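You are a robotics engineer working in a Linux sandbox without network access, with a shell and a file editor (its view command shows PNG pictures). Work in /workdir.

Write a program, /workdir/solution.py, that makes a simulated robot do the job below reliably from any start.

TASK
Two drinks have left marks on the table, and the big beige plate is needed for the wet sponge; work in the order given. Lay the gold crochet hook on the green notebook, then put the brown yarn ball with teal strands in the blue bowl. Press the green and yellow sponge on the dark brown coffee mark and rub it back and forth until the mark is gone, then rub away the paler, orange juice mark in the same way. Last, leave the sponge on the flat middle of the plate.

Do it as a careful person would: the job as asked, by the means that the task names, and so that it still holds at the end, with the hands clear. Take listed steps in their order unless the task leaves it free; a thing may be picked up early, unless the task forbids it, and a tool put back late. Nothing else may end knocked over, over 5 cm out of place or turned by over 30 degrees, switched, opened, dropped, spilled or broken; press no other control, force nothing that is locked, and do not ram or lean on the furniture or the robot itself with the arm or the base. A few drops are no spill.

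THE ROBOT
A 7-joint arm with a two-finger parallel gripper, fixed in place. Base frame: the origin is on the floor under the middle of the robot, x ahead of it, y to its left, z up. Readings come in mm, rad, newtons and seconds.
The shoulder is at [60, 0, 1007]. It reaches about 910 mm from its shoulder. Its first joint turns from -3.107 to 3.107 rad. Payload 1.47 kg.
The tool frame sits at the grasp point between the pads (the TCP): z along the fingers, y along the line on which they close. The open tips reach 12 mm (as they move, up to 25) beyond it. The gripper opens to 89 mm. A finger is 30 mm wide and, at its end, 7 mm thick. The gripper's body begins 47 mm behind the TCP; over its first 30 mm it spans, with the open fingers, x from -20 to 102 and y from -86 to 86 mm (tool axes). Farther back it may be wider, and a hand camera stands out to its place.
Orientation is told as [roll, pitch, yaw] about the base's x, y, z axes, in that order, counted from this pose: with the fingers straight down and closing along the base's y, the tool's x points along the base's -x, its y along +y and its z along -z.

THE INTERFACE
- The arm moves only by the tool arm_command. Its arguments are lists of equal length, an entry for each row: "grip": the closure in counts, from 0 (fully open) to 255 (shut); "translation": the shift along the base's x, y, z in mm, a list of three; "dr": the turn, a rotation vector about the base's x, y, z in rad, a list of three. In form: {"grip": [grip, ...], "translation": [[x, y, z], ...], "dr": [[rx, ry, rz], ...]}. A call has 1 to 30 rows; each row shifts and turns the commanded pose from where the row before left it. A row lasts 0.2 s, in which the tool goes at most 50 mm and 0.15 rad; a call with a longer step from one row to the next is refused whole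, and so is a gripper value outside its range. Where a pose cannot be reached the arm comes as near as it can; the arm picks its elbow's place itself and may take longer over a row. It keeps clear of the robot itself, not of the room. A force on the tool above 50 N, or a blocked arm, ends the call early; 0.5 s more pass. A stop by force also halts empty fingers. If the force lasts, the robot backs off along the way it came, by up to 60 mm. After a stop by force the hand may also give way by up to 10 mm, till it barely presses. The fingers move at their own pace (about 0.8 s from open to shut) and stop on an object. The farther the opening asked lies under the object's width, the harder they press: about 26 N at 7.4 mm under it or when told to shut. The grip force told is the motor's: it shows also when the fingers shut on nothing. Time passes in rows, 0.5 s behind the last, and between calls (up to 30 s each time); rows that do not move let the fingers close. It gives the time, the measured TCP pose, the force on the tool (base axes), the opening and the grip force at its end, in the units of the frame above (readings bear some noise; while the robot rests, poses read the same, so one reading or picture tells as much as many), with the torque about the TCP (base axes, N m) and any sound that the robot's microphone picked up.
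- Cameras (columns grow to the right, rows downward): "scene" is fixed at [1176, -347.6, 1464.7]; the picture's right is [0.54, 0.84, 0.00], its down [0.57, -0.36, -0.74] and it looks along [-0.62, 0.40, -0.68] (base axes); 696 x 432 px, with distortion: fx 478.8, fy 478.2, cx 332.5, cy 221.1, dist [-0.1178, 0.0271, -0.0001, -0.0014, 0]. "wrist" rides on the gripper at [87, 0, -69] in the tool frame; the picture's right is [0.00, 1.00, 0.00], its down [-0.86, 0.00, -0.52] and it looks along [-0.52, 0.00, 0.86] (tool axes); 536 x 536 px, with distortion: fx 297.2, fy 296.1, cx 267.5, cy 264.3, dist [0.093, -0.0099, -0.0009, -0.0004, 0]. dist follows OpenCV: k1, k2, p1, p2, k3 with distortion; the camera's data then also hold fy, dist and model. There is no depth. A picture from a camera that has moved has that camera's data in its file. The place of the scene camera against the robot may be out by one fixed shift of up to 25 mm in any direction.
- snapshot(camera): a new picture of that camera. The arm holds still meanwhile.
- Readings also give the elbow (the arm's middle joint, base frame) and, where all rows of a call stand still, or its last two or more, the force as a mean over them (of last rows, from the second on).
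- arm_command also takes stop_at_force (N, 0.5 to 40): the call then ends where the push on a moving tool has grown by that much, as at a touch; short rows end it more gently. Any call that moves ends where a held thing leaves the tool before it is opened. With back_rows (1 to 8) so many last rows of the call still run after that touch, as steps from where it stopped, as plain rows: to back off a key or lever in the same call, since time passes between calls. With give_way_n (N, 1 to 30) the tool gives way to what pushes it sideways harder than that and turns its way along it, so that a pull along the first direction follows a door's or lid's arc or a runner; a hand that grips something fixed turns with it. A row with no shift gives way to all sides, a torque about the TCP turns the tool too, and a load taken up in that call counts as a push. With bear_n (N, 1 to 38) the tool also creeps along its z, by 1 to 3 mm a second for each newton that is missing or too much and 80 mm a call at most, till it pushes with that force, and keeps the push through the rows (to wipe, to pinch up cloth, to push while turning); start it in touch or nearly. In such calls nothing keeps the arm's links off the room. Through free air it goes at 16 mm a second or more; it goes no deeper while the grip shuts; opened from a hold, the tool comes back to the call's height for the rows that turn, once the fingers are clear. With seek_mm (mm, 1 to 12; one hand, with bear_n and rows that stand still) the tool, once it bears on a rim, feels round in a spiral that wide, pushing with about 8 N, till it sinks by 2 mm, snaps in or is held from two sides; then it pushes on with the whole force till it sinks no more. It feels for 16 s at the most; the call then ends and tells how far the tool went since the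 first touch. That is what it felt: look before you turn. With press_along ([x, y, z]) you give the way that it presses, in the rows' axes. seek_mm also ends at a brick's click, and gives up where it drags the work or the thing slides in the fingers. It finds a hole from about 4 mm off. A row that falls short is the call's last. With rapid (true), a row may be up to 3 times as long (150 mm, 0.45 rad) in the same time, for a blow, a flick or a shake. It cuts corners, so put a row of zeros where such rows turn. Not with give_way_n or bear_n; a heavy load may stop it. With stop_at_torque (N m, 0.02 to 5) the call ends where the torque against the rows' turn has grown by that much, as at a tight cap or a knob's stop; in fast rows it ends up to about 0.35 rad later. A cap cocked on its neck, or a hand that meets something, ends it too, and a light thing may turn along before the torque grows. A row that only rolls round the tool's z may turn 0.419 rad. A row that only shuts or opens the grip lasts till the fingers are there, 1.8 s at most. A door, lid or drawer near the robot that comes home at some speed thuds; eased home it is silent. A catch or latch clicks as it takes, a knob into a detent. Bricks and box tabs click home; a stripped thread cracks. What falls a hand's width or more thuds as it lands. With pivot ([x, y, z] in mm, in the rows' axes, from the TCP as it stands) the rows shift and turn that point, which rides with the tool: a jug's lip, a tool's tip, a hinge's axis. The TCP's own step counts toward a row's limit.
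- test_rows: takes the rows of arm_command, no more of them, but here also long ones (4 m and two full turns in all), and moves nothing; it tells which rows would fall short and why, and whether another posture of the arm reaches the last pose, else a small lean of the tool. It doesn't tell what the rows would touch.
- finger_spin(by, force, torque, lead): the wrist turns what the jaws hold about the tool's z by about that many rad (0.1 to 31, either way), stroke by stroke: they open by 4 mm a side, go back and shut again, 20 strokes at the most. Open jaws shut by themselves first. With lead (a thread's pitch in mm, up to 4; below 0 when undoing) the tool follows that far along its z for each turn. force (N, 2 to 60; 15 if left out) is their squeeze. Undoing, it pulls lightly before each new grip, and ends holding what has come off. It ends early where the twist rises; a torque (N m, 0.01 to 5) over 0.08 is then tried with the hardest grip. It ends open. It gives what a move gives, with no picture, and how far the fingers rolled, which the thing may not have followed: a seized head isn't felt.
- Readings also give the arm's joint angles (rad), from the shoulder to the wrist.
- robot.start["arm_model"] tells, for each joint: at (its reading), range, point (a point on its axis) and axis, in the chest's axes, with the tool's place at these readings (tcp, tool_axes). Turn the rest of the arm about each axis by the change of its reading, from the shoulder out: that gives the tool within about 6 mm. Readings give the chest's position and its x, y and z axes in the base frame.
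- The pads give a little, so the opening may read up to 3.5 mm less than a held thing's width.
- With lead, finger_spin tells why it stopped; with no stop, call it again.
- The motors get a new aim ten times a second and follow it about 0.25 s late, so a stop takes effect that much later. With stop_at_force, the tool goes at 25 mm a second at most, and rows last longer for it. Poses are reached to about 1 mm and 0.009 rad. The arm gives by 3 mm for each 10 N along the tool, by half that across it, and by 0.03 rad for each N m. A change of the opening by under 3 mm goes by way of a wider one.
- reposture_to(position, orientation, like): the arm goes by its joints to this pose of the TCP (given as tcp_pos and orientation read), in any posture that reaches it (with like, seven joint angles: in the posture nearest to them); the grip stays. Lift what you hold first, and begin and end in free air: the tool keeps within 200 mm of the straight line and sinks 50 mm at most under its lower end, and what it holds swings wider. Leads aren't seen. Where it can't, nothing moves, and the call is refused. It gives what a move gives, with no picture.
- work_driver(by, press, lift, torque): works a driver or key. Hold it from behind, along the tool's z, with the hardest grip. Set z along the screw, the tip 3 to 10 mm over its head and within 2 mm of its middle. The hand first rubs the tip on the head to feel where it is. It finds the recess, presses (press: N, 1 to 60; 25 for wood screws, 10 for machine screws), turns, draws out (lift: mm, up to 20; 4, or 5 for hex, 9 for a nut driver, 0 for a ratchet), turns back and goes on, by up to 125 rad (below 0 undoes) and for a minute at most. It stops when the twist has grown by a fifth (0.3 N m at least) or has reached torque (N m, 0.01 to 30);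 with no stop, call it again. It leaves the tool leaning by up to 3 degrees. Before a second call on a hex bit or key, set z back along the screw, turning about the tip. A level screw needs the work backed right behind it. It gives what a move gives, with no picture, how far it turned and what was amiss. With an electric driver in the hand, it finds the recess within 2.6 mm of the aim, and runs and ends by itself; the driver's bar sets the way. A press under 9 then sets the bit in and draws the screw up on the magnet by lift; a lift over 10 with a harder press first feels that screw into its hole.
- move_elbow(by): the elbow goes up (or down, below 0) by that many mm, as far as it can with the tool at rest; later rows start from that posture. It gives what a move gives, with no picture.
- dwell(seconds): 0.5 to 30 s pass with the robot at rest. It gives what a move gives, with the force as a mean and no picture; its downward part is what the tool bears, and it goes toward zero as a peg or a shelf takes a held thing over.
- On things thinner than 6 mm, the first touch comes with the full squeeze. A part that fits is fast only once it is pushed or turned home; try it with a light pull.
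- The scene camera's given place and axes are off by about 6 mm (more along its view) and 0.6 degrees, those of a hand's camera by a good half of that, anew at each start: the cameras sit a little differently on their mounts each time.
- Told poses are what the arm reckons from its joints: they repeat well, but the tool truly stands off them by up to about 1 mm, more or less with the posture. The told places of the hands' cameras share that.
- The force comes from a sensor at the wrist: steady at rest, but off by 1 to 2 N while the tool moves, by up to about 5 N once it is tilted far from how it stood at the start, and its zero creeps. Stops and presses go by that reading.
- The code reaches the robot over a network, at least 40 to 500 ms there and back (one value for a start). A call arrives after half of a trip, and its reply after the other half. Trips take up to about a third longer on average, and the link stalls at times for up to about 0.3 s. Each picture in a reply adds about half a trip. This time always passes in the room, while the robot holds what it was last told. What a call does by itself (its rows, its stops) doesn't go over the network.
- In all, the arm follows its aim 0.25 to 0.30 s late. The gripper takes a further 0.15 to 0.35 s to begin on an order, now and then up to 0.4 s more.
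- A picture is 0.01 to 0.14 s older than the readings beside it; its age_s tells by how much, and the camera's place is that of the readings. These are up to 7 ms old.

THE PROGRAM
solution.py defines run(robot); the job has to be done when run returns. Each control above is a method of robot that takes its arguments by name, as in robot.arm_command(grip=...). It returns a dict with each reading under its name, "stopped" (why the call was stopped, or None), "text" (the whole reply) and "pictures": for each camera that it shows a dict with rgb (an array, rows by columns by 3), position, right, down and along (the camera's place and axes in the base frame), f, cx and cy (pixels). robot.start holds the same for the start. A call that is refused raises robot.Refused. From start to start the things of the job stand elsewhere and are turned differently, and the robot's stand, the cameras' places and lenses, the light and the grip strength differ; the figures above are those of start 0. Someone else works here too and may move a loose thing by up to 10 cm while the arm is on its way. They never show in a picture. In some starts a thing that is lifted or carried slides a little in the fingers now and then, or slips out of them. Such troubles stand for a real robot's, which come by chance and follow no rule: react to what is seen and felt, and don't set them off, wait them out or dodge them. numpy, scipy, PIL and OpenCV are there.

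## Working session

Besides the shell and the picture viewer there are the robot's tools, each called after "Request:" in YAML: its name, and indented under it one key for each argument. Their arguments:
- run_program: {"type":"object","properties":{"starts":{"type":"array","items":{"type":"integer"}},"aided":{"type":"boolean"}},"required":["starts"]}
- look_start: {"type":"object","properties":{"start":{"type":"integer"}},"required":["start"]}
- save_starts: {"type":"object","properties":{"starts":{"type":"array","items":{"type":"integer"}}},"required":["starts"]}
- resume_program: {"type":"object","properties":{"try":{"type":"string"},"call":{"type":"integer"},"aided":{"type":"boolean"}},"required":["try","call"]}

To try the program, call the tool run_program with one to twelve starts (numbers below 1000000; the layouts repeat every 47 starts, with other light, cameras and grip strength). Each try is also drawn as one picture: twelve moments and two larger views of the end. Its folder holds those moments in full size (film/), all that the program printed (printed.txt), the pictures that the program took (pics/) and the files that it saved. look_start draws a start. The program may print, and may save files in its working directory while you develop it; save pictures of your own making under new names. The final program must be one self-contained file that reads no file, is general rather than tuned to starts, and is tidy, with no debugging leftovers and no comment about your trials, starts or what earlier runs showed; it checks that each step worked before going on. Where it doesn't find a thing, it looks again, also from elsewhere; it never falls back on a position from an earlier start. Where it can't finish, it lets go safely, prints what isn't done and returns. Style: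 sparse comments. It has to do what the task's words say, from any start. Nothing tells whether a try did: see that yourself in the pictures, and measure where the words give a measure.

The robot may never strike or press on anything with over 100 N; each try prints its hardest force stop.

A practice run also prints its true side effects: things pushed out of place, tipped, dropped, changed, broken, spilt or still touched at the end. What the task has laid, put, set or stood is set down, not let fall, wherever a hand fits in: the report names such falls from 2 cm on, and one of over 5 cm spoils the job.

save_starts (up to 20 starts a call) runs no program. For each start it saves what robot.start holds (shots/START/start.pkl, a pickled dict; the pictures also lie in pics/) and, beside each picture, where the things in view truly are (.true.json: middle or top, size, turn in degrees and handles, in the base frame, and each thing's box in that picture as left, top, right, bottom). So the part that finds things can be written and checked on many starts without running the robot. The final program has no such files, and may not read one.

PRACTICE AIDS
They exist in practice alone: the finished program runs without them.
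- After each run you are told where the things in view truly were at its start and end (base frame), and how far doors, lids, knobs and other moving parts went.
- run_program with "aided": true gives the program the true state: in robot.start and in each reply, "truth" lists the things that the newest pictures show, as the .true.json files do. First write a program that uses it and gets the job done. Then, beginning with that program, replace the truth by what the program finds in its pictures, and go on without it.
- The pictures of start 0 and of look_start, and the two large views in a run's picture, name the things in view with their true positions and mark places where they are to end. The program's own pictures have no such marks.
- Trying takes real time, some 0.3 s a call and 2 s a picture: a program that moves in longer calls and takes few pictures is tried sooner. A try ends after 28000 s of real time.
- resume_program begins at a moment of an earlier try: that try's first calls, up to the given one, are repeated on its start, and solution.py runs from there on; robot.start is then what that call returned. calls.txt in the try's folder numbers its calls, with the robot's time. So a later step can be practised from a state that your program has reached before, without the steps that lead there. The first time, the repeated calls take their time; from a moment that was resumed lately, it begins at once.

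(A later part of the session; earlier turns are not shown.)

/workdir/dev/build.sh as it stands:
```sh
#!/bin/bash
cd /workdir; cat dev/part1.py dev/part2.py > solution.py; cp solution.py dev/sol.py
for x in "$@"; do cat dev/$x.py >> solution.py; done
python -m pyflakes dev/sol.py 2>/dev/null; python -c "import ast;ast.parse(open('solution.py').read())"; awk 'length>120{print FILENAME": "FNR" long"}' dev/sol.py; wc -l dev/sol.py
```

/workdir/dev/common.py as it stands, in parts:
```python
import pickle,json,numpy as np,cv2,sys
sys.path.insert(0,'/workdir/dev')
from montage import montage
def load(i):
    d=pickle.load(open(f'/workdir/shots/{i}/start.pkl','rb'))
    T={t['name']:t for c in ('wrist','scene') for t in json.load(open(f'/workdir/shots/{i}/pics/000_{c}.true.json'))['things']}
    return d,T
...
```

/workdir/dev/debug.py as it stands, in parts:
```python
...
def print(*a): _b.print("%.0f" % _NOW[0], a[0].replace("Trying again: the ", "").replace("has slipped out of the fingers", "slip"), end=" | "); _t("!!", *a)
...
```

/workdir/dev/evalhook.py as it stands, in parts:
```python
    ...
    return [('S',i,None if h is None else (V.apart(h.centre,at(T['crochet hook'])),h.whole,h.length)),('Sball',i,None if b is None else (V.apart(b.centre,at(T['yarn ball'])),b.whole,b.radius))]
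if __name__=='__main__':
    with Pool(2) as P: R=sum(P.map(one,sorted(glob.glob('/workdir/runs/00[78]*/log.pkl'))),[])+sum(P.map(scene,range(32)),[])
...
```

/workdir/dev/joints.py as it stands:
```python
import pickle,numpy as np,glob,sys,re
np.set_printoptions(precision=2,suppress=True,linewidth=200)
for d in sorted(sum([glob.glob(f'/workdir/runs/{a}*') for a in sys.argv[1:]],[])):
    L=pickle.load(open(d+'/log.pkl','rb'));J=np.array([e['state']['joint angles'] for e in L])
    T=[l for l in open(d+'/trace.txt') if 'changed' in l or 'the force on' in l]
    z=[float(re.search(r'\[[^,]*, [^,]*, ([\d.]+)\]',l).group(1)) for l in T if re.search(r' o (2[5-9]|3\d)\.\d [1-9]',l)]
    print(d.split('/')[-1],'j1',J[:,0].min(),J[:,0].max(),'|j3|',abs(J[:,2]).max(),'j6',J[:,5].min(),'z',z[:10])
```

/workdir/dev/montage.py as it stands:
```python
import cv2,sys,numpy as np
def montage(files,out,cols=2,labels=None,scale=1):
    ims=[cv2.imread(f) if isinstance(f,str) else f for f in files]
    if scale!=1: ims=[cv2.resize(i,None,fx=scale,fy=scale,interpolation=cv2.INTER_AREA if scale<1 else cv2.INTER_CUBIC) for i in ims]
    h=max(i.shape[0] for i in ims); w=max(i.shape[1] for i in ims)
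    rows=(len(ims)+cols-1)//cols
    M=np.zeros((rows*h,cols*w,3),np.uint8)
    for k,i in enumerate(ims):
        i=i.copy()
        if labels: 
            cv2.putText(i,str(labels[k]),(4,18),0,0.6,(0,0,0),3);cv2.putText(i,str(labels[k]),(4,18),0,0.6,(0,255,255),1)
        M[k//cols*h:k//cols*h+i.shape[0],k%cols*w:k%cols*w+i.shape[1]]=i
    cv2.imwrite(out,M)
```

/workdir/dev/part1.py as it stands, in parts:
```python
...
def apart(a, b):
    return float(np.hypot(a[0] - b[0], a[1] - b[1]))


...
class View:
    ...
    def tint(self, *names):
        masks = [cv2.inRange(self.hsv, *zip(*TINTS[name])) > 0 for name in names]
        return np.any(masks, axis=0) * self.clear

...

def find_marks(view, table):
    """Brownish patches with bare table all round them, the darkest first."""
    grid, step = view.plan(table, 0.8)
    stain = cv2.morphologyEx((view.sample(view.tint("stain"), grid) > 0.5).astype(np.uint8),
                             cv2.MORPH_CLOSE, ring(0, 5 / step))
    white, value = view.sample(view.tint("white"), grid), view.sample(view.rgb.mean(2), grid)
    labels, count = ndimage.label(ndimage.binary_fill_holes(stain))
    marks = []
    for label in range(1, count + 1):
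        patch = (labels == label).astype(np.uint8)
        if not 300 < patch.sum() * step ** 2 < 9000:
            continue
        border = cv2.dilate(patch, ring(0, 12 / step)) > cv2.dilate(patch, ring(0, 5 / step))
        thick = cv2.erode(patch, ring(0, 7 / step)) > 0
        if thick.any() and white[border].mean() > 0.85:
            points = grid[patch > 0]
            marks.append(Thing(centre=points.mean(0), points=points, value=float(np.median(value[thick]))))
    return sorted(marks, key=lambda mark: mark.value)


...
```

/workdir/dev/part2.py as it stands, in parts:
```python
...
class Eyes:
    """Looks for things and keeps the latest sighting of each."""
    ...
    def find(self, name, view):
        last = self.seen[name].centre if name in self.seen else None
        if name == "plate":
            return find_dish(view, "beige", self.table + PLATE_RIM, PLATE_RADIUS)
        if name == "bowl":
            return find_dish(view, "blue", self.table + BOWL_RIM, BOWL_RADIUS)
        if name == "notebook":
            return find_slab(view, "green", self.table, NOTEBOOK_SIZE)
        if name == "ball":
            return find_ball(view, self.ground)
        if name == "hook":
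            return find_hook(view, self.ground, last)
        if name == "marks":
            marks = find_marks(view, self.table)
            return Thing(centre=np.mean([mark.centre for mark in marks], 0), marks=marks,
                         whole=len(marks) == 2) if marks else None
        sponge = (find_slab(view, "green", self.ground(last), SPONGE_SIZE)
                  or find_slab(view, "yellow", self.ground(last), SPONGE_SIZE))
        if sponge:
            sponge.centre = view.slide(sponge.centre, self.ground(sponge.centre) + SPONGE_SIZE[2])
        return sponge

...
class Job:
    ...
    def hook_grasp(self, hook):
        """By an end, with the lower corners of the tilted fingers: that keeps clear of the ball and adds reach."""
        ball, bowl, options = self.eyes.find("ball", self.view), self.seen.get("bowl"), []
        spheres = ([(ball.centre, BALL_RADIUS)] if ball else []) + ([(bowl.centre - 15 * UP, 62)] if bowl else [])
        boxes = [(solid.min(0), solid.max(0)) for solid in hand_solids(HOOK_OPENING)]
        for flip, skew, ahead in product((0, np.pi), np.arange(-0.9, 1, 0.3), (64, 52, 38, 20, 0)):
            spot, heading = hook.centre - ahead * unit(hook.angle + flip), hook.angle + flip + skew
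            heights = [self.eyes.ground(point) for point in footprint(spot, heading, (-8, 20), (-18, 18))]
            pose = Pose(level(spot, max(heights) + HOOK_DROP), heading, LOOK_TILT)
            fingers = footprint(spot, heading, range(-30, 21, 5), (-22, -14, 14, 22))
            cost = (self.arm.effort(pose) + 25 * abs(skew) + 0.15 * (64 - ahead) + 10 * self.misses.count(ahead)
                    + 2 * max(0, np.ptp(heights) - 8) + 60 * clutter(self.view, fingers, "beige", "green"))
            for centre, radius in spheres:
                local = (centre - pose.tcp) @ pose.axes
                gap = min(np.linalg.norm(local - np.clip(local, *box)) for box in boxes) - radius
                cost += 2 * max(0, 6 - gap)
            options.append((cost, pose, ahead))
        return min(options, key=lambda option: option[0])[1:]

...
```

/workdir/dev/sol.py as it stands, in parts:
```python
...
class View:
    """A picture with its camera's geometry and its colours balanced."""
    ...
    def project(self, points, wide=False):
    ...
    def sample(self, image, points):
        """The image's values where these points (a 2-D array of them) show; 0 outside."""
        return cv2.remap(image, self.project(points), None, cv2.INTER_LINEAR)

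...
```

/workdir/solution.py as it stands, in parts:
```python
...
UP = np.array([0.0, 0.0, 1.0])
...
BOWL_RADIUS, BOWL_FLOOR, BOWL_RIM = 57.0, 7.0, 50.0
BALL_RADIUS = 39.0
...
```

View /workdir/viz/a.png

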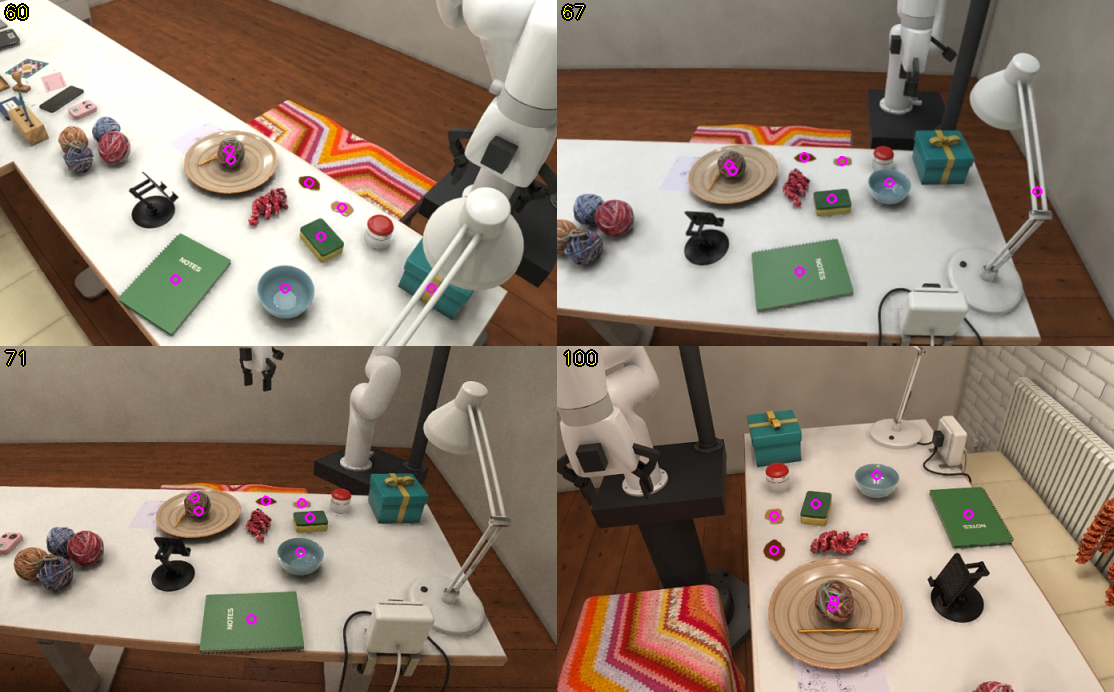

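```bash
cd /workdir && python - <<'E'
s=open('dev/part1.py').read()
s=s.replace('''def find_marks(view, table):
    """Brownish patches with bare table all round them, the darkest first."""''','''def find_marks(view, table, near):
    """The two nearest brownish patches with bare table all round them, the darker first."""''')
s=s.replace('''    return sorted(marks, key=lambda mark: mark.value)
''','''    marks.sort(key=lambda mark: apart(mark.centre, near))
    return sorted(marks[:2], key=lambda mark: mark.value)
''')
open('dev/part1.py','w').write(s)
s=open('dev/part2.py').read()
s=s.replace('''            marks = find_marks(view, self.table)
''','''            marks = find_marks(view, self.table, self.seen["plate"].centre if "plate" in self.seen else view.eye)
''')
open('dev/part2.py','w').write(s)
E
dev/build.sh debug; python dev/evalscene.py 2>&1 | head -1
```

```text
953 dev/sol.py
71 ball:far | 100 notebook:far sponge:far | 
```

Request:
run_program:
  starts: [75,111,56,95,66,58,64,67]

```text
start 75: the program ran to its end; ended at 303 s after 146 calls; force stops 0; side effects: none; picture: runs/024_start75/film.png
truly, at the start (base frame, mm): crochet hook middle [755.0, -126.0, 754.0], turned 37.0 degrees; pattern notebook middle [797.0, 257.0, 746.0], turned -127.0 degrees; yarn ball middle [725.0, -95.0, 788.0], turned -45.0 degrees; bead bowl top [470.0, 305.0, 747.0], turned 169.0 degrees; sponge middle [570.0, 210.0, 756.0]; stoneware plate top [726.0, -93.0, 749.0], turned -45.0 degrees
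truly, at the end (base frame, mm): crochet hook middle [796.0, 254.0, 756.0], turned 1.0 degrees; pattern notebook middle [797.0, 257.0, 746.0], turned -127.0 degrees; yarn ball middle [474.0, 308.0, 786.0], turned 27.0 degrees; sponge middle [722.0, -94.0, 765.0]; stoneware plate top [726.0, -93.0, 749.0], turned -45.0 degrees; stoneware plate middle [726.0, -93.0, 753.0], turned -45.0 degrees; short crochet spiral middle [624.0, 73.0, 761.0], turned -45.0 degrees; stitch chart middle [815.0, -200.0, 740.0], its own corners [[707.0, -205.0, 740.0], [811.0, -307.0, 740.0], [922.0, -195.0, 740.0], [819.0, -93.0, 740.0]], 100% lying open; phone stand cradle middle [897.0, 70.0, 814.0], turned to 0.0 degrees (shut 0.0, open -50.0); dial middle [361.0, 163.0, 788.0], turned to 0.0 degrees (shut 0.0, open 355.0); kitchen timer middle [361.0, 163.0, 757.0], turned -45.0 degrees; phone stand arm middle [924.0, 96.0, 796.0], turned to 0.0 degrees (shut -35.0, open 15.0); phone stand swivel middle [912.0, 83.0, 749.0], turned to -0.0 degrees (shut -180.0, open 180.0); phone stand middle [912.0, 83.0, 742.0], turned -45.0 degrees; bead bowl middle [470.0, 305.0, 766.0], turned 169.0 degrees
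truly, parts that move: dial turns from 0 (shut) to 355 (open) degrees: 0 at the start, 0 to 0 on the way, 0 at the end; phone stand cradle turns from 0 (shut) to -50 (open) degrees: 0 at the start, 0 to 0 on the way, 0 at the end; phone stand arm turns from -35 (shut) to 15 (open) degrees: 0 at the start, 0 to 0 on the way, 0 at the end; phone stand swivel turns from -180 (shut) to 180 (open) degrees: -0 at the start, -0 to -0 on the way, -0 at the end; desk lamp switch slides from 0 (shut) to 2 (open) mm: -0 at the start, -0 to -0 on the way, -0 at the end
303 Done. |

start 111: the program ran to its end; ended at 293 s after 145 calls; force stops 0; side effects: none; picture: runs/024_start111/film.png
truly, at the start (base frame, mm): crochet hook middle [623.0, 445.0, 754.0], turned 82.0 degrees; pattern notebook middle [421.0, 740.0, 746.0], turned 173.0 degrees; yarn ball middle [580.0, 445.0, 788.0], turned 0.0 degrees; bead bowl top [158.0, 683.0, 747.0], turned -102.0 degrees; sponge middle [194.0, 498.0, 756.0]; stoneware plate top [579.0, 447.0, 749.0], turned 0.0 degrees; box lid middle [-30.0, 375.0, 837.0], turned 5.0 degrees; gift box middle [-30.0, 375.0, 788.0], turned 5.0 degrees; dial middle [140.0, 370.0, 788.0], turned to 0.0 degrees (shut 0.0, open 355.0); kitchen timer middle [140.0, 370.0, 757.0], turned 0.0 degrees; desk lamp middle [-70.0, 661.0, 968.0], turned 0.0 degrees
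truly, at the end (base frame, mm): crochet hook middle [419.0, 741.0, 756.0], turned 64.0 degrees; pattern notebook middle [421.0, 740.0, 746.0], turned 173.0 degrees; yarn ball middle [155.0, 688.0, 786.0], turned 66.0 degrees; bead bowl top [158.0, 683.0, 747.0], turned -102.0 degrees; sponge middle [578.0, 445.0, 765.0]; stoneware plate top [579.0, 447.0, 749.0], turned 0.0 degrees; stoneware plate middle [579.0, 447.0, 753.0], turned 0.0 degrees; short crochet spiral middle [390.0, 492.0, 761.0], turned 0.0 degrees; stitch chart middle [718.0, 434.0, 740.0], its own corners [[645.0, 355.0, 740.0], [791.0, 356.0, 740.0], [790.0, 514.0, 740.0], [644.0, 513.0, 740.0]], 100% lying open; phone stand cradle middle [585.0, 684.0, 814.0], turned to 0.0 degrees (shut 0.0, open -50.0); dial middle [140.0, 370.0, 788.0], turned to 0.0 degrees (shut 0.0, open 355.0); kitchen timer middle [140.0, 370.0, 757.0], turned 0.0 degrees; phone stand arm middle [586.0, 721.0, 796.0], turned to 0.0 degrees (shut -35.0, open 15.0); phone stand swivel middle [586.0, 703.0, 749.0], turned to -0.0 degrees (shut -180.0, open 180.0); phone stand middle [586.0, 703.0, 742.0], turned 0.0 degrees
truly, parts that move: dial turns from 0 (shut) to 355 (open) degrees: 0 at the start, 0 to 0 on the way, 0 at the end; phone stand cradle turns from 0 (shut) to -50 (open) degrees: 0 at the start, 0 to 0 on the way, 0 at the end; phone stand arm turns from -35 (shut) to 15 (open) degrees: 0 at the start, 0 to 0 on the way, 0 at the end; phone stand swivel turns from -180 (shut) to 180 (open) degrees: -0 at the start, -0 to -0 on the way, -0 at the end; desk lamp switch slides from 0 (shut) to 2 (open) mm: -0 at the start, -0 to -0 on the way, -0 at the end
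293 Done. |

start 56: the program ran to its end; ended at 260 s after 145 calls; force stops 0; side effects: none; picture: runs/024_start56/film.png
truly, at the start (base frame, mm): crochet hook middle [623.0, 445.0, 754.0], turned 82.0 degrees; pattern notebook middle [423.0, 749.0, 746.0], turned 1.0 degrees; yarn ball middle [580.0, 445.0, 788.0], turned 0.0 degrees; bead bowl top [167.0, 632.0, 747.0], turned 140.0 degrees; sponge middle [270.0, 470.0, 756.0]; stoneware plate top [579.0, 447.0, 749.0], turned 0.0 degrees; dial middle [140.0, 370.0, 788.0], turned to 0.0 degrees (shut 0.0, open 355.0)
truly, at the end (base frame, mm): crochet hook middle [428.0, 749.0, 756.0], turned 64.0 degrees; pattern notebook middle [423.0, 749.0, 746.0], turned 1.0 degrees; yarn ball middle [168.0, 638.0, 786.0], turned 62.0 degrees; sponge middle [579.0, 446.0, 765.0]; stoneware plate top [579.0, 447.0, 749.0], turned 0.0 degrees; stoneware plate middle [579.0, 447.0, 753.0], turned 0.0 degrees; short crochet spiral middle [390.0, 492.0, 761.0], turned 0.0 degrees; stitch chart middle [718.0, 434.0, 740.0], its own corners [[645.0, 355.0, 740.0], [791.0, 356.0, 740.0], [790.0, 514.0, 740.0], [644.0, 513.0, 740.0]], 100% lying open; phone stand cradle middle [585.0, 684.0, 814.0], turned to 0.0 degrees (shut 0.0, open -50.0); dial middle [140.0, 370.0, 788.0], turned to 0.0 degrees (shut 0.0, open 355.0); kitchen timer middle [140.0, 370.0, 757.0], turned 0.0 degrees; phone stand arm middle [586.0, 721.0, 796.0], turned to 0.0 degrees (shut -35.0, open 15.0); phone stand swivel middle [586.0, 703.0, 749.0], turned to -0.0 degrees (shut -180.0, open 180.0); phone stand middle [586.0, 703.0, 742.0], turned 0.0 degrees; bead bowl middle [167.0, 632.0, 766.0], turned 140.0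 degrees
truly, parts that move: dial turns from 0 (shut) to 355 (open) degrees: 0 at the start, 0 to 0 on the way, 0 at the end; phone stand cradle turns from 0 (shut) to -50 (open) degrees: 0 at the start, 0 to 0 on the way, 0 at the end; phone stand arm turns from -35 (shut) to 15 (open) degrees: 0 at the start, 0 to 0 on the way, 0 at the end; phone stand swivel turns from -180 (shut) to 180 (open) degrees: -0 at the start, -0 to -0 on the way, -0 at the end
260 Done. |

start 95: the program ran to its end; ended at 288 s after 146 calls; force stops 0; side effects: none; picture: runs/024_start95/film.png
truly, at the start (base frame, mm): crochet hook middle [445.0, -623.0, 754.0], turned -8.0 degrees; pattern notebook middle [809.0, -340.0, 746.0], turned -109.0 degrees; yarn ball middle [445.0, -581.0, 788.0], turned -90.0 degrees; bead bowl top [543.0, -113.0, 747.0], turned -138.0 degrees; sponge middle [495.0, -264.0, 756.0]; dial middle [370.0, -140.0, 788.0], turned to 0.0 degrees (shut 0.0, open 355.0); short crochet spiral middle [492.0, -390.0, 761.0], turned -90.0 degrees; kitchen timer middle [370.0, -140.0, 757.0], turned -90.0 degrees; stoneware plate middle [447.0, -579.0, 753.0], turned -90.0 degrees; bead bowl middle [543.0, -113.0, 766.0], turned -138.0 degrees; box lid middle [375.0, 30.0, 837.0], turned -85.0 degrees
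truly, at the end (base frame, mm): crochet hook middle [807.0, -344.0, 756.0], turned -25.0 degrees; pattern notebook middle [809.0, -340.0, 746.0], turned -109.0 degrees; yarn ball middle [546.0, -110.0, 786.0], turned -19.0 degrees; bead bowl top [543.0, -113.0, 747.0], turned -138.0 degrees; sponge middle [446.0, -578.0, 765.0]; stoneware plate top [447.0, -579.0, 749.0], turned -90.0 degrees; short crochet spiral middle [492.0, -390.0, 761.0], turned -90.0 degrees; stoneware plate middle [447.0, -579.0, 753.0], turned -90.0 degrees; stitch chart middle [434.0, -718.0, 740.0], its own corners [[355.0, -645.0, 740.0], [356.0, -791.0, 740.0], [514.0, -790.0, 740.0], [513.0, -644.0, 740.0]], 100% lying open; phone stand cradle middle [684.0, -585.0, 814.0], turned to 0.0 degrees (shut 0.0, open -50.0); dial middle [370.0, -140.0, 788.0], turned to 0.0 degrees (shut 0.0, open 355.0); kitchen timer middle [370.0, -140.0, 757.0], turned -90.0 degrees; phone stand arm middle [721.0, -586.0, 796.0], turned to 0.0 degrees (shut -35.0, open 15.0); phone stand swivel middle [703.0, -586.0, 749.0], turned to -0.0 degrees (shut -180.0, open 180.0); phone stand middle [703.0, -586.0, 742.0], turned -90.0 degrees; bead bowl middle [543.0, -113.0, 766.0], turned -138.0 degrees
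truly, parts that move: dial turns from 0 (shut) to 355 (open) degrees: 0 at the start, 0 to 0 on the way, 0 at the end; phone stand cradle turns from 0 (shut) to -50 (open) degrees: 0 at the start, 0 to 0 on the way, 0 at the end; phone stand arm turns from -35 (shut) to 15 (open) degrees: 0 at the start, 0 to 0 on the way, 0 at the end; phone stand swivel turns from -180 (shut) to 180 (open) degrees: -0 at the start, -0 to -0 on the way, -0 at the end; desk lamp switch slides from 0 (shut) to 2 (open) mm: -0 at the start, -0 to -0 on the way, -0 at the end
286 Done. |

start 66: the program ran to its end; ended at 283 s after 146 calls; force stops 0; side effects: none; picture: runs/024_start66/film.png
truly, at the start (base frame, mm): crochet hook middle [623.0, 445.0, 754.0], turned 82.0 degrees; pattern notebook middle [415.0, 733.0, 746.0], turned 174.0 degrees; yarn ball middle [580.0, 445.0, 788.0], turned 0.0 degrees; bead bowl top [155.0, 648.0, 747.0], turned -109.0 degrees; sponge middle [206.0, 483.0, 756.0]; stoneware plate top [579.0, 447.0, 749.0], turned 0.0 degrees; box lid middle [-30.0, 375.0, 837.0], turned 5.0 degrees; dial middle [140.0, 370.0, 788.0], turned to 0.0 degrees (shut 0.0, open 355.0); gift box middle [-30.0, 375.0, 788.0], turned 5.0 degrees; kitchen timer middle [140.0, 370.0, 757.0], turned 0.0 degrees; desk lamp middle [-70.0, 661.0, 968.0], turned 0.0 degrees; bead bowl middle [155.0, 648.0, 766.0], turned -109.0 degrees; desk lamp switch middle [-23.0, 733.0, 762.0], slid to -0.0 (shut 0.0, open 2.0)
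truly, at the end (base frame, mm): crochet hook middle [414.0, 734.0, 756.0], turned 64.0 degrees; pattern notebook middle [415.0, 733.0, 746.0], turned 174.0 degrees; yarn ball middle [157.0, 654.0, 786.0], turned 66.0 degrees; sponge middle [576.0, 446.0, 765.0]; stoneware plate top [579.0, 447.0, 749.0], turned 0.0 degrees; stoneware plate middle [579.0, 447.0, 753.0], turned 0.0 degrees; short crochet spiral middle [390.0, 492.0, 761.0], turned 0.0 degrees; stitch chart middle [718.0, 434.0, 740.0], its own corners [[645.0, 355.0, 740.0], [791.0, 356.0, 740.0], [790.0, 514.0, 740.0], [644.0, 513.0, 740.0]], 100% lying open; phone stand cradle middle [585.0, 684.0, 814.0], turned to 0.0 degrees (shut 0.0, open -50.0); dial middle [140.0, 370.0, 788.0], turned to 0.0 degrees (shut 0.0, open 355.0); kitchen timer middle [140.0, 370.0, 757.0], turned 0.0 degrees; phone stand arm middle [586.0, 721.0, 796.0], turned to 0.0 degrees (shut -35.0, open 15.0); phone stand swivel middle [586.0, 703.0, 749.0], turned to -0.0 degrees (shut -180.0, open 180.0); phone stand middle [586.0, 703.0, 742.0], turned 0.0 degrees
truly, parts that move: dial turns from 0 (shut) to 355 (open) degrees: 0 at the start, 0 to 0 on the way, 0 at the end; desk lamp switch slides from 0 (shut) to 2 (open) mm: -0 at the start, -0 to -0 on the way, -0 at the end; phone stand cradle turns from 0 (shut) to -50 (open) degrees: 0 at the start, 0 to 0 on the way, 0 at the end; phone stand arm turns from -35 (shut) to 15 (open) degrees: 0 at the start, 0 to 0 on the way, 0 at the end; phone stand swivel turns from -180 (shut) to 180 (open) degrees: -0 at the start, -0 to -0 on the way, -0 at the end
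283 Done. |

start 58: the program ran to its end; ended at 270 s after 145 calls; force stops 0; side effects: none; picture: runs/024_start58/film.png
truly, at the start (base frame, mm): crochet hook middle [623.0, 445.0, 754.0], turned 82.0 degrees; pattern notebook middle [302.0, 713.0, 746.0], turned -4.0 degrees; yarn ball middle [580.0, 445.0, 788.0], turned 0.0 degrees; bead bowl top [129.0, 650.0, 747.0], turned 158.0 degrees; sponge middle [292.0, 469.0, 756.0]; stoneware plate top [579.0, 447.0, 749.0], turned 0.0 degrees; dial middle [140.0, 370.0, 788.0], turned to 0.0 degrees (shut 0.0, open 355.0); kitchen timer middle [140.0, 370.0, 757.0], turned 0.0 degrees; box lid middle [-30.0, 375.0, 837.0], turned 5.0 degrees; gift box middle [-30.0, 375.0, 788.0], turned 5.0 degrees; short crochet spiral middle [390.0, 492.0, 761.0], turned 0.0 degrees
truly, at the end (base frame, mm): crochet hook middle [303.0, 713.0, 756.0], turned 71.0 degrees; pattern notebook middle [302.0, 713.0, 746.0], turned -4.0 degrees; yarn ball middle [127.0, 656.0, 786.0], turned 72.0 degrees; bead bowl top [129.0, 650.0, 747.0], turned 158.0 degrees; sponge middle [575.0, 448.0, 765.0]; stoneware plate top [579.0, 447.0, 749.0], turned 0.0 degrees; stoneware plate middle [579.0, 447.0, 753.0], turned 0.0 degrees; short crochet spiral middle [390.0, 492.0, 761.0], turned 0.0 degrees; stitch chart middle [718.0, 434.0, 740.0], its own corners [[645.0, 355.0, 740.0], [791.0, 356.0, 740.0], [790.0, 514.0, 740.0], [644.0, 513.0, 740.0]], 100% lying open; phone stand cradle middle [585.0, 684.0, 814.0], turned to 0.0 degrees (shut 0.0, open -50.0); dial middle [140.0, 370.0, 788.0], turned to 0.0 degrees (shut 0.0, open 355.0); kitchen timer middle [140.0, 370.0, 757.0], turned 0.0 degrees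; phone stand arm middle [586.0, 721.0, 796.0], turned to 0.0 degrees (shut -35.0, open 15.0); phone stand swivel middle [586.0, 703.0, 749.0], turned to -0.0 degrees (shut -180.0, open 180.0); phone stand middle [586.0, 703.0, 742.0], turned 0.0 degrees
truly, parts that move: dial turns from 0 (shut) to 355 (open) degrees: 0 at the start, 0 to 0 on the way, 0 at the end; phone stand cradle turns from 0 (shut) to -50 (open) degrees: 0 at the start, 0 to 0 on the way, 0 at the end; phone stand arm turns from -35 (shut) to 15 (open) degrees: 0 at the start, 0 to 0 on the way, 0 at the end; phone stand swivel turns from -180 (shut) to 180 (open) degrees: -0 at the start, -0 to -0 on the way, -0 at the end; desk lamp switch slides from 0 (shut) to 2 (open) mm: -0 at the start, -0 to -0 on the way, -0 at the end
270 Done. |

start 64: the program ran to its end; ended at 300 s after 150 calls; force stops 0; side effects: none; picture: runs/024_start64/film.png
truly, at the start (base frame, mm): crochet hook middle [623.0, 445.0, 754.0], turned 82.0 degrees; pattern notebook middle [421.0, 740.0, 746.0], turned 173.0 degrees; yarn ball middle [580.0, 445.0, 788.0], turned 0.0 degrees; sponge middle [194.0, 498.0, 756.0]; stoneware plate top [579.0, 447.0, 749.0], turned 0.0 degrees; stoneware plate middle [579.0, 447.0, 753.0], turned 0.0 degrees; short crochet spiral middle [390.0, 492.0, 761.0], turned 0.0 degrees; dial middle [140.0, 370.0, 788.0], turned to 0.0 degrees (shut 0.0, open 355.0)
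truly, at the end (base frame, mm): crochet hook middle [419.0, 741.0, 756.0], turned 64.0 degrees; pattern notebook middle [421.0, 740.0, 746.0], turned 173.0 degrees; yarn ball middle [155.0, 690.0, 786.0], turned 67.0 degrees; sponge middle [576.0, 444.0, 765.0]; stoneware plate top [579.0, 447.0, 749.0], turned 0.0 degrees; stoneware plate middle [579.0, 447.0, 753.0], turned 0.0 degrees; short crochet spiral middle [390.0, 492.0, 761.0], turned 0.0 degrees; stitch chart middle [718.0, 434.0, 740.0], its own corners [[645.0, 355.0, 740.0], [791.0, 356.0, 740.0], [790.0, 514.0, 740.0], [644.0, 513.0, 740.0]], 100% lying open; phone stand cradle middle [585.0, 684.0, 814.0], turned to 0.0 degrees (shut 0.0, open -50.0); dial middle [140.0, 370.0, 788.0], turned to 0.0 degrees (shut 0.0, open 355.0); kitchen timer middle [140.0, 370.0, 757.0], turned 0.0 degrees; phone stand arm middle [586.0, 721.0, 796.0], turned to 0.0 degrees (shut -35.0, open 15.0); phone stand swivel middle [586.0, 703.0, 749.0], turned to -0.0 degrees (shut -180.0, open 180.0); phone stand middle [586.0, 703.0, 742.0], turned 0.0 degrees
truly, parts that move: dial turns from 0 (shut) to 355 (open) degrees: 0 at the start, 0 to 0 on the way, 0 at the end; phone stand cradle turns from 0 (shut) to -50 (open) degrees: 0 at the start, 0 to 0 on the way, 0 at the end; phone stand arm turns from -35 (shut) to 15 (open) degrees: 0 at the start, 0 to 0 on the way, 0 at the end; phone stand swivel turns from -180 (shut) to 180 (open) degrees: -0 at the start, -0 to -0 on the way, -0 at the end; desk lamp switch slides from 0 (shut) to 2 (open) mm: -0 at the start, -0 to -0 on the way, -0 at the end
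300 Done. |

start 67: the program ran to its end; ended at 280 s after 145 calls; force stops 0; side effects: none; picture: runs/024_start67/film.png
truly, at the start (base frame, mm): crochet hook middle [623.0, 445.0, 754.0], turned 82.0 degrees; pattern notebook middle [350.0, 761.0, 746.0], turned 105.0 degrees; yarn ball middle [580.0, 445.0, 788.0], turned 0.0 degrees; bead bowl top [133.0, 497.0, 747.0], turned 12.0 degrees; sponge middle [286.0, 546.0, 756.0]; stoneware plate top [579.0, 447.0, 749.0], turned 0.0 degrees; box lid middle [-30.0, 375.0, 837.0], turned 5.0 degrees; dial middle [140.0, 370.0, 788.0], turned to 0.0 degrees (shut 0.0, open 355.0); kitchen timer middle [140.0, 370.0, 757.0], turned 0.0 degrees; gift box middle [-30.0, 375.0, 788.0], turned 5.0 degrees; bead bowl middle [133.0, 497.0, 766.0], turned 12.0 degrees; short crochet spiral middle [390.0, 492.0, 761.0], turned 0.0 degrees; desk lamp middle [-70.0, 661.0, 968.0], turned 0.0 degrees
truly, at the end (base frame, mm): crochet hook middle [350.0, 764.0, 756.0], turned 52.0 degrees; pattern notebook middle [350.0, 761.0, 746.0], turned 105.0 degrees; yarn ball middle [130.0, 500.0, 786.0], turned 65.0 degrees; sponge middle [576.0, 447.0, 765.0]; stoneware plate top [579.0, 447.0, 749.0], turned 0.0 degrees; stoneware plate middle [579.0, 447.0, 753.0], turned 0.0 degrees; short crochet spiral middle [390.0, 492.0, 761.0], turned 0.0 degrees; stitch chart middle [718.0, 434.0, 740.0], its own corners [[645.0, 355.0, 740.0], [791.0, 356.0, 740.0], [790.0, 514.0, 740.0], [644.0, 513.0, 740.0]], 100% lying open; phone stand cradle middle [585.0, 684.0, 814.0], turned to 0.0 degrees (shut 0.0, open -50.0); dial middle [140.0, 370.0, 788.0], turned to 0.0 degrees (shut 0.0, open 355.0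); kitchen timer middle [140.0, 370.0, 757.0], turned 0.0 degrees; phone stand arm middle [586.0, 721.0, 796.0], turned to 0.0 degrees (shut -35.0, open 15.0); phone stand swivel middle [586.0, 703.0, 749.0], turned to -0.0 degrees (shut -180.0, open 180.0); phone stand middle [586.0, 703.0, 742.0], turned 0.0 degrees; bead bowl middle [132.0, 496.0, 766.0], turned 11.0 degrees
truly, parts that move: dial turns from 0 (shut) to 355 (open) degrees: 0 at the start, 0 to 0 on the way, 0 at the end; phone stand cradle turns from 0 (shut) to -50 (open) degrees: 0 at the start, 0 to 0 on the way, 0 at the end; phone stand arm turns from -35 (shut) to 15 (open) degrees: 0 at the start, 0 to 0 on the way, 0 at the end; phone stand swivel turns from -180 (shut) to 180 (open) degrees: -0 at the start, -0 to -0 on the way, -0 at the end; desk lamp switch slides from 0 (shut) to 2 (open) mm: -0 at the start, -0 to -0 on the way, -0 at the end
279 Done. |
```

```bash
cd /workdir; ls runs/024_start75/film runs/024_start75/pics | tr '\n' ' ' | cut -c1-900; echo; grep -h residue runs/024*/trace.txt | awk '{print $2,$3,$4}' | tr '\n' ';'; python dev/joints.py 024 | cut -c1-120; head -c 600 runs/024_start75/pics/$(ls runs/024_start75/pics | grep wrist.json | tail -1)
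```

```text
runs/024_start75/film: 00_0s.png 01_14s.png 02_34s.png 03_61s.png 04_79s.png 05_97s.png 06_117s.png 07_142s.png 08_170s.png 09_219s.png 10_266s.png 11_303s.png  runs/024_start75/pics: 000_scene.json 000_scene.png 000_wrist.json 000_wrist.png 001_scene.json 001_scene.png 005_wrist.json 005_wrist.png 007_wrist.json 007_wrist.png 010_wrist.json 010_wrist.png 012_wrist.json 012_wrist.png 016_wrist.json 016_wrist.png 018_wrist.json 018_wrist.png 030_wrist.json 030_wrist.png 042_wrist.json 042_wrist.png 044_wrist.json 044_wrist.png 047_wrist.json 047_wrist.png 049_wrist.json 049_wrist.png 059_wrist.json 059_wrist.png 070_wrist.json 070_wrist.png 074_wrist.json 074_wrist.png 077_wrist.json 077_wrist.png 079_wrist.json 079_wrist.png 081_wrist.json 081_wrist.png 125_wrist.json 125_wrist.png 159_wrist.json 159_wrist.png 161_wrist.json 161_wrist.png 170_wrist.json 170_wrist.png 173_wrist.json 173_w

coffee 4 0;juice 4 0;coffee 4 0;juice 4 0;coffee 4 0;juice 4 0;coffee 4 0;juice 4 0;coffee 4 0;juice 4 0;coffee 4 0;juice 4 0;coffee 4 0;juice 4 0;coffee 4 0;juice 4 0;024_start111 j1 0.318 1.354 |j3| 0.564 j6 -0.024 z [784.9, 784.7, 784.9, 784.7, 784.9, 785.1, 784.6, 784.2, 793.7]
024_start56 j1 0.405 1.375 |j3| 0.609 j6 -0.014 z [785.2, 785.7, 785.9, 785.5, 785.5, 785.7, 785.3, 785.5, 794.4]
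024_start58 j1 0.311 1.408 |j3| 0.564 j6 -0.084 z [784.9, 785.1, 784.6, 784.9, 785.4, 785.0, 785.2, 784.7, 794.2]
024_start64 j1 0.461 1.768 |j3| 0.833 j6 -0.003 z [784.6, 784.1, 784.8, 784.6, 783.8, 784.8, 784.6, 785.6, 793.3]
024_start66 j1 0.384 1.358 |j3| 0.63 j6 -0.03 z [784.4, 785.1, 784.4, 784.7, 784.5, 784.8, 784.6, 784.2, 793.7]
024_start67 j1 0.321 1.543 |j3| 0.599 j6 -0.035 z [783.4, 784.1, 784.1, 784.0, 783.9, 783.8, 784.2, 784.0, 793.1]
024_start75 j1 -0.827 0.572 |j3| 0.531 j6 -0.066 z [786.1, 786.5, 786.6, 785.8, 785.6, 786.3, 786.2, 786.0, 794.9]
024_start95 j1 -1.532 0.072 |j3| 0.55 j6 0.068 z [785.8, 785.9, 786.0, 785.5, 785.7, 785.5, 785.8, 785.6, 794.0]
{"position": [634.7, -81.8, 1036.9], "right": [-0.1425, -0.9898, -0.0033], "down": [-0.9898, 0.1425, 0.0015], "along": [-0.001, 0.0034, -1.0], "f": 297.2, "cx": 267.5, "cy": 264.3, "fy": 296.1, "dist": [0.093, -0.0099, -0.0009, -0.0004, 0], "model": "radial", "age_s": 0.037}
```

```bash
cd /workdir && cat > dev/marksgone.py <<'E'
"""usage: marksgone.py RUNDIR... -> viz/a.png: marks' area rectified, before | last hand picture that shows it | same, chroma x6; scene at the end"""
import sys,glob,json; sys.path.insert(0,'/workdir/dev')
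from common import *
import sol
def view(png,js=None):
    j=json.load(open(js or png[:-4]+'.json')); j['rgb']=cv2.imread(png)[...,::-1].copy(); return sol.View(j)
def boost(im):
    im=cv2.GaussianBlur(im,(0,0),1.5); g=im.mean(2,keepdims=True); c=im/np.maximum(g,.05); ok=g[...,0]>.5
    c=c/np.median(c[ok],axis=0) if ok.any() else c
    return np.clip(.7*(1+6*(c-1))*np.minimum(1,g/.6),0,1)
rows=[];names=[]
for d in sys.argv[1:]:
    W=sorted(glob.glob(d+'/pics/*_wrist.png')); V=[view(p) for p in W]
    for v in V[1:]:
        M=sol.find_marks(v,740.,v.eye)
        if len(M)==2: break
    a,b=M[0].centre,M[1].centre; u=(b-a)/np.linalg.norm(b-a); n=np.cross(u,sol.UP)
    x,y=np.meshgrid(np.arange(-120,120,1.),np.arange(-65,65,1.)); G=(a+b)/2+x[...,None]*u+y[...,None]*n
    T=[v.sample(v.rgb,G)]
    last=[v for v in V if abs(v.eye[2]-965)<45 and v.sample(v.clear,G).mean()>.5]
    def best(p): return min(reversed(V[len(V)*2//3:]),key=lambda v:np.linalg.norm(v.project(p[None])[0]-[268,200]))
    va,vb=best(a),best(b)
    after=np.where((x<0)[...,None],va.sample(va.rgb,G),vb.sample(vb.rgb,G))
    T+=[after,boost(after)]
    s=view(sorted(glob.glob(d+'/film/*.png'))[-1],d+'/pics/000_scene.json'); s0=view(d+'/pics/000_scene.png')
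    T+=[boost(s0.sample(s0.rgb,G)),boost(s.sample(s.rgb,G))]
    r=(np.clip(np.hstack(T),0,1)*255).astype(np.uint8)[...,::-1].copy(); cv2.putText(r,d.split('start')[-1],(2,14),0,.5,(255,0,0),1); rows.append(r)
cv2.imwrite('/workdir/viz/a.png',np.vstack(rows))
E
python dev/marksgone.py runs/024*; python -c "
import cv2;print(cv2.imread('/workdir/runs/024_start75/film/11_303s.png').shape,cv2.imread('/workdir/runs/024_start75/pics/000_scene.png').shape)"
```

```text
(400, 640, 3) (432, 696, 3)
```

View /workdir/viz/a.png

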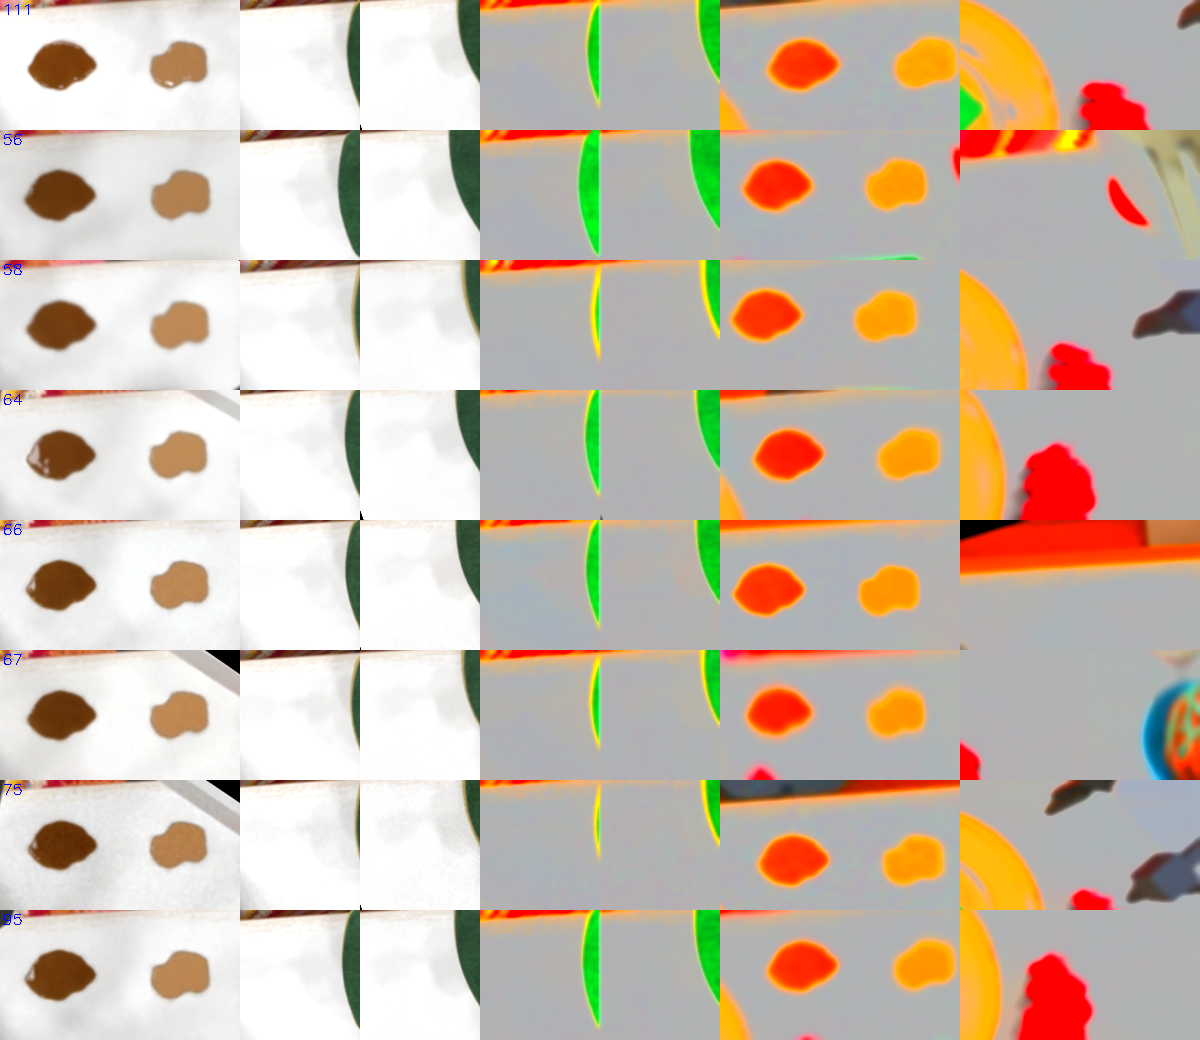

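```bash
cd /workdir && sed -i 's/^    s=view(sorted(glob.glob(d+.\/film.*$//; /T+=\[boost(s0/d' dev/marksgone.py && cat > dev/margins.py <<'E'
import sys,glob,pickle,collections; sys.path.insert(0,'/workdir/dev')
import numpy as np,cv2,sol
from multiprocessing import Pool
cv2.setNumThreads(1)
def sat(k): return lambda a:a.mean(2,keepdims=True)+(a-a.mean(2,keepdims=True))*k
P={'R+':lambda a:a*[1.04,1,1],'R-':lambda a:a*[.96,1,1],'B+':lambda a:a*[1,1,1.04],'B-':lambda a:a*[1,1,.96],'s-':sat(.85),'s+':sat(1.15),
   'blur':lambda a:cv2.GaussianBlur(a,(0,0),1.1),'noise':lambda a:a+np.random.default_rng(0).normal(0,6,a.shape),'hot':lambda a:a*1.2}
def one(path):
    out=[]
    for k,e in enumerate(pickle.load(open(path,'rb'))):
        def mk(f):
            p=dict(e['picture']); p['rgb']=np.clip(f(p['rgb'].astype(np.float32)),0,255).astype(np.uint8)
            v=sol.View(p,e['cast']); v.clear=e['clear'].astype(np.float32); return v
        E=sol.Eyes(None,None); E.table=e['table']; E.seen=e['seen']; v=mk(lambda a:a); base={}
        for n in ('plate','bowl','notebook','ball','hook','sponge','marks'):
            if n==e['load']: continue
            t=E.find(n,v)
            if t and t.whole and np.linalg.norm(v.project(t.centre[None])[0]-[268,220])<110: base[n]=t
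        for pn,f in P.items():
            if not base: break
            v=mk(f)
            for n,b in base.items():
                t=E.find(n,v); out.append((n,pn,0 if t and t.whole and sol.apart(t.centre,b.centre)<4 else 1,path.split('/')[1],k))
    return out
if __name__=='__main__':
    R=sum(Pool(4).map(one,[p for a in sys.argv[1:] for p in glob.glob(f'runs/{a}*/log.pkl')]),[])
    pickle.dump(R,open('dev/margins.pkl','wb'))
    for n in ('plate','bowl','notebook','ball','hook','sponge','marks'):
        print(n,sum(r[0]==n and r[1]=='R+' for r in R),{p:sum(r[2] for r in R if r[:2]==(n,p)) for p in P})
E
nproc; time python dev/margins.py 024 020
```

```text
2
plate 146 {'R+': 1, 'R-': 1, 'B+': 1, 'B-': 1, 's-': 0, 's+': 0, 'blur': 0, 'noise': 0, 'hot': 0}
bowl 36 {'R+': 0, 'R-': 0, 'B+': 0, 'B-': 17, 's-': 0, 's+': 0, 'blur': 0, 'noise': 0, 'hot': 0}
notebook 42 {'R+': 0, 'R-': 0, 'B+': 0, 'B-': 0, 's-': 0, 's+': 0, 'blur': 0, 'noise': 0, 'hot': 0}
ball 122 {'R+': 15, 'R-': 0, 'B+': 10, 'B-': 2, 's-': 0, 's+': 0, 'blur': 0, 'noise': 85, 'hot': 0}
hook 83 {'R+': 12, 'R-': 0, 'B+': 2, 'B-': 0, 's-': 4, 's+': 0, 'blur': 1, 'noise': 0, 'hot': 2}
sponge 73 {'R+': 0, 'R-': 0, 'B+': 0, 'B-': 0, 's-': 0, 's+': 0, 'blur': 0, 'noise': 0, 'hot': 0}
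marks 25 {'R+': 0, 'R-': 0, 'B+': 0, 'B-': 0, 's-': 0, 's+': 0, 'blur': 0, 'noise': 0, 'hot': 2}
real	5m8.324s
user	9m2.121s
sys	1m4.761s
```

```bash
cd /workdir && cat > dev/hues.py <<'E'
import sys,glob,json,collections; sys.path.insert(0,'/workdir/dev')
import numpy as np,cv2,sol
S=collections.defaultdict(list)
for d in [p for a in sys.argv[1:] for p in sorted(glob.glob(f'runs/{a}*'))]:
    W=sorted(glob.glob(d+'/pics/*_wrist.png'))[1:]; cast=None; E=sol.Eyes(None,None); r={}
    for png in W[:3]+W[-3:]:
        j=json.load(open(png[:-4]+'.json')); j['rgb']=cv2.imread(png)[...,::-1].copy(); v=sol.View(j,cast); cast=v.cast
        def hs(c,r0,r1):
            t=np.linspace(0,6.28,90); G=c+np.linspace(r0,r1,12)[:,None,None]*np.stack([np.cos(t),np.sin(t),0*t],1)
            return v.sample(v.hsv,G).reshape(-1,3)
        for n,r0,r1 in (('plate',75,122),('bowl',44,54),('ball',0,30),('hook',0,0)):
            t=E.find(n,v)
            if t: E.seen[n]=t
            if not(t and t.whole) or n in r or np.linalg.norm(v.project(t.centre[None])[0]-[268,220])>130: continue
            x=hs(t.centre,r0,r1) if n!='hook' else v.sample(v.hsv,np.linspace(*t.ends,100)[None]).reshape(-1,3)
            if n=='hook': x=x[x[:,1]>.5]
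            if n=='ball':
                r['teal']=[((x[:,0]>60)&(x[:,0]<178)&(x[:,1]>.05)&(x[:,1]<.3)).mean(),0,0,0]; x=x[(x[:,0]<40)]
            r[n]=[*np.percentile(x[:,0],[10,50,90]),np.median(x[:,1])]
        if 'noise' not in r:
            a=j['rgb'].astype(np.float32); m=cv2.erode((v.tint('white')>0).astype(np.uint8),np.ones((9,9)))>0; m[480:]=0
            c=a[...,0]-a[...,2]; r['noise']=[(c-cv2.GaussianBlur(c,(0,0),3))[m].std()/1.41,np.median(a[m]),0,0]
    for k,x in r.items(): S[k].append(x)
for k,x in S.items(): print(k,len(x),'min',np.round(np.min(x,0),2),'med',np.round(np.median(x,0),2),'max',np.round(np.max(x,0),2))
E
python dev/hues.py 010 011 016 019 020 024
```

```text
noise 26 min [  0.52 148.     0.     0.  ] med [  0.74 202.5    0.     0.  ] max [  1.2 253.    0.    0. ]
plate 26 min [27.52 29.58 30.84  0.22] med [28.46 30.62 31.96  0.24] max [29.46 31.65 33.28  0.25]
teal 26 min [0.08 0.   0.   0.  ] med [0.2 0.  0.  0. ] max [0.38 0.   0.   0.  ]
ball 26 min [ 9.53 15.59 22.99  0.28] med [11.37 17.45 26.51  0.33] max [14.07 19.32 38.95  0.38]
hook 26 min [32.23 35.86 36.89  0.68] med [33.48 36.65 38.79  0.74] max [34.6  39.92 45.27  0.8 ]
bowl 24 min [ 14.17 193.84 195.67   0.23] med [189.18 196.05 198.64   0.26] max [195.16 197.87 201.17   0.29]
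```

```bash
cd /workdir && python - <<'E'
s=open('dev/part2.py').read()
old=s[s.index('        spheres = ('):s.index('        boxes = [(solid.min(0)')]
new='''        spheres = [(ball.centre, BALL_RADIUS)] if ball else []
        if bowl:
            spheres.append((bowl.centre - 15 * UP, BOWL_RADIUS + 5))
'''
s=s.replace(old,new)
open('dev/part2.py','w').write(s)
E
dev/build.sh; cp solution.py dev/sol_v3.py; grep -n "#" solution.py | cut -c1-130; grep -n "open(\|pickle\|truth\|print(" solution.py | cut -c1-130
```

```text
955 dev/sol.py
15:DESK_HEIGHT = 740.0  # a first guess only: the table is measured before anything is touched
26:HAND_CAMERA = np.array([87.0, 0.0, -69.0])  # in the tool frame
27:LOOK_TILT = 0.54  # the hand camera then looks straight down
29:HOOK_DROP = 29.0  # from the TCP down to the fingers' lowest corner at that tilt
33:# Ranges of hue, saturation and value, with the table top as white.
471:                self.send(np.zeros((2, 3)))  # a soft load that only settles in the grip also ends a call
575:    # Getting about and looking
599:        # Near the robot the hand stands more upright, to keep the wrist off the shoulder's axis.
625:        # A load stays short of its goal, so that it only comes over it once it is low.
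656:        # The hand is turned only once it is out in the open.
675:    # Picking up and setting down
738:    # The hook
803:    # The ball
830:        # Opened fully this deep, the fingers would wedge in the bowl.
838:    # The sponge
874:            # The last of the film is too faint for the camera, hence a least number of rounds.
919:    # The whole job
374:def footprint(centre, heading, along, across):
749:            heights = [self.eyes.ground(point) for point in footprint(spot, heading, (-8, 20), (-18, 18))]
751:            fingers = footprint(spot, heading, range(-30, 21, 5), (-22, -14, 14, 22))
809:            fingers = footprint(ball.centre, pose.heading, range(-25, 21, 5), (-64, -57, -50, 50, 57, 64))
845:            fingers = footprint(pose.tcp - 15 * UP, heading, range(-20, 21, 5), (-60, -53, -46, 46, 53, 60))
850:        top = footprint(ahead * unit(pose.heading), pose.heading, (-53, 53), (-38, 38))
861:            swept = footprint(mark.centre, heading, range(-76, 77, 4), np.linspace(-lane - 40, lane + 40, 30))
882:                    print(f"The table may still be tinted where the {mark.name} mark was.")
934:                print(f"Trying again: {trouble}.")
953:            print(f"Stopped, as {trouble}. Not done: {', '.join(text for text, _ in steps[index:])}.")
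955:    print("Done.")
```

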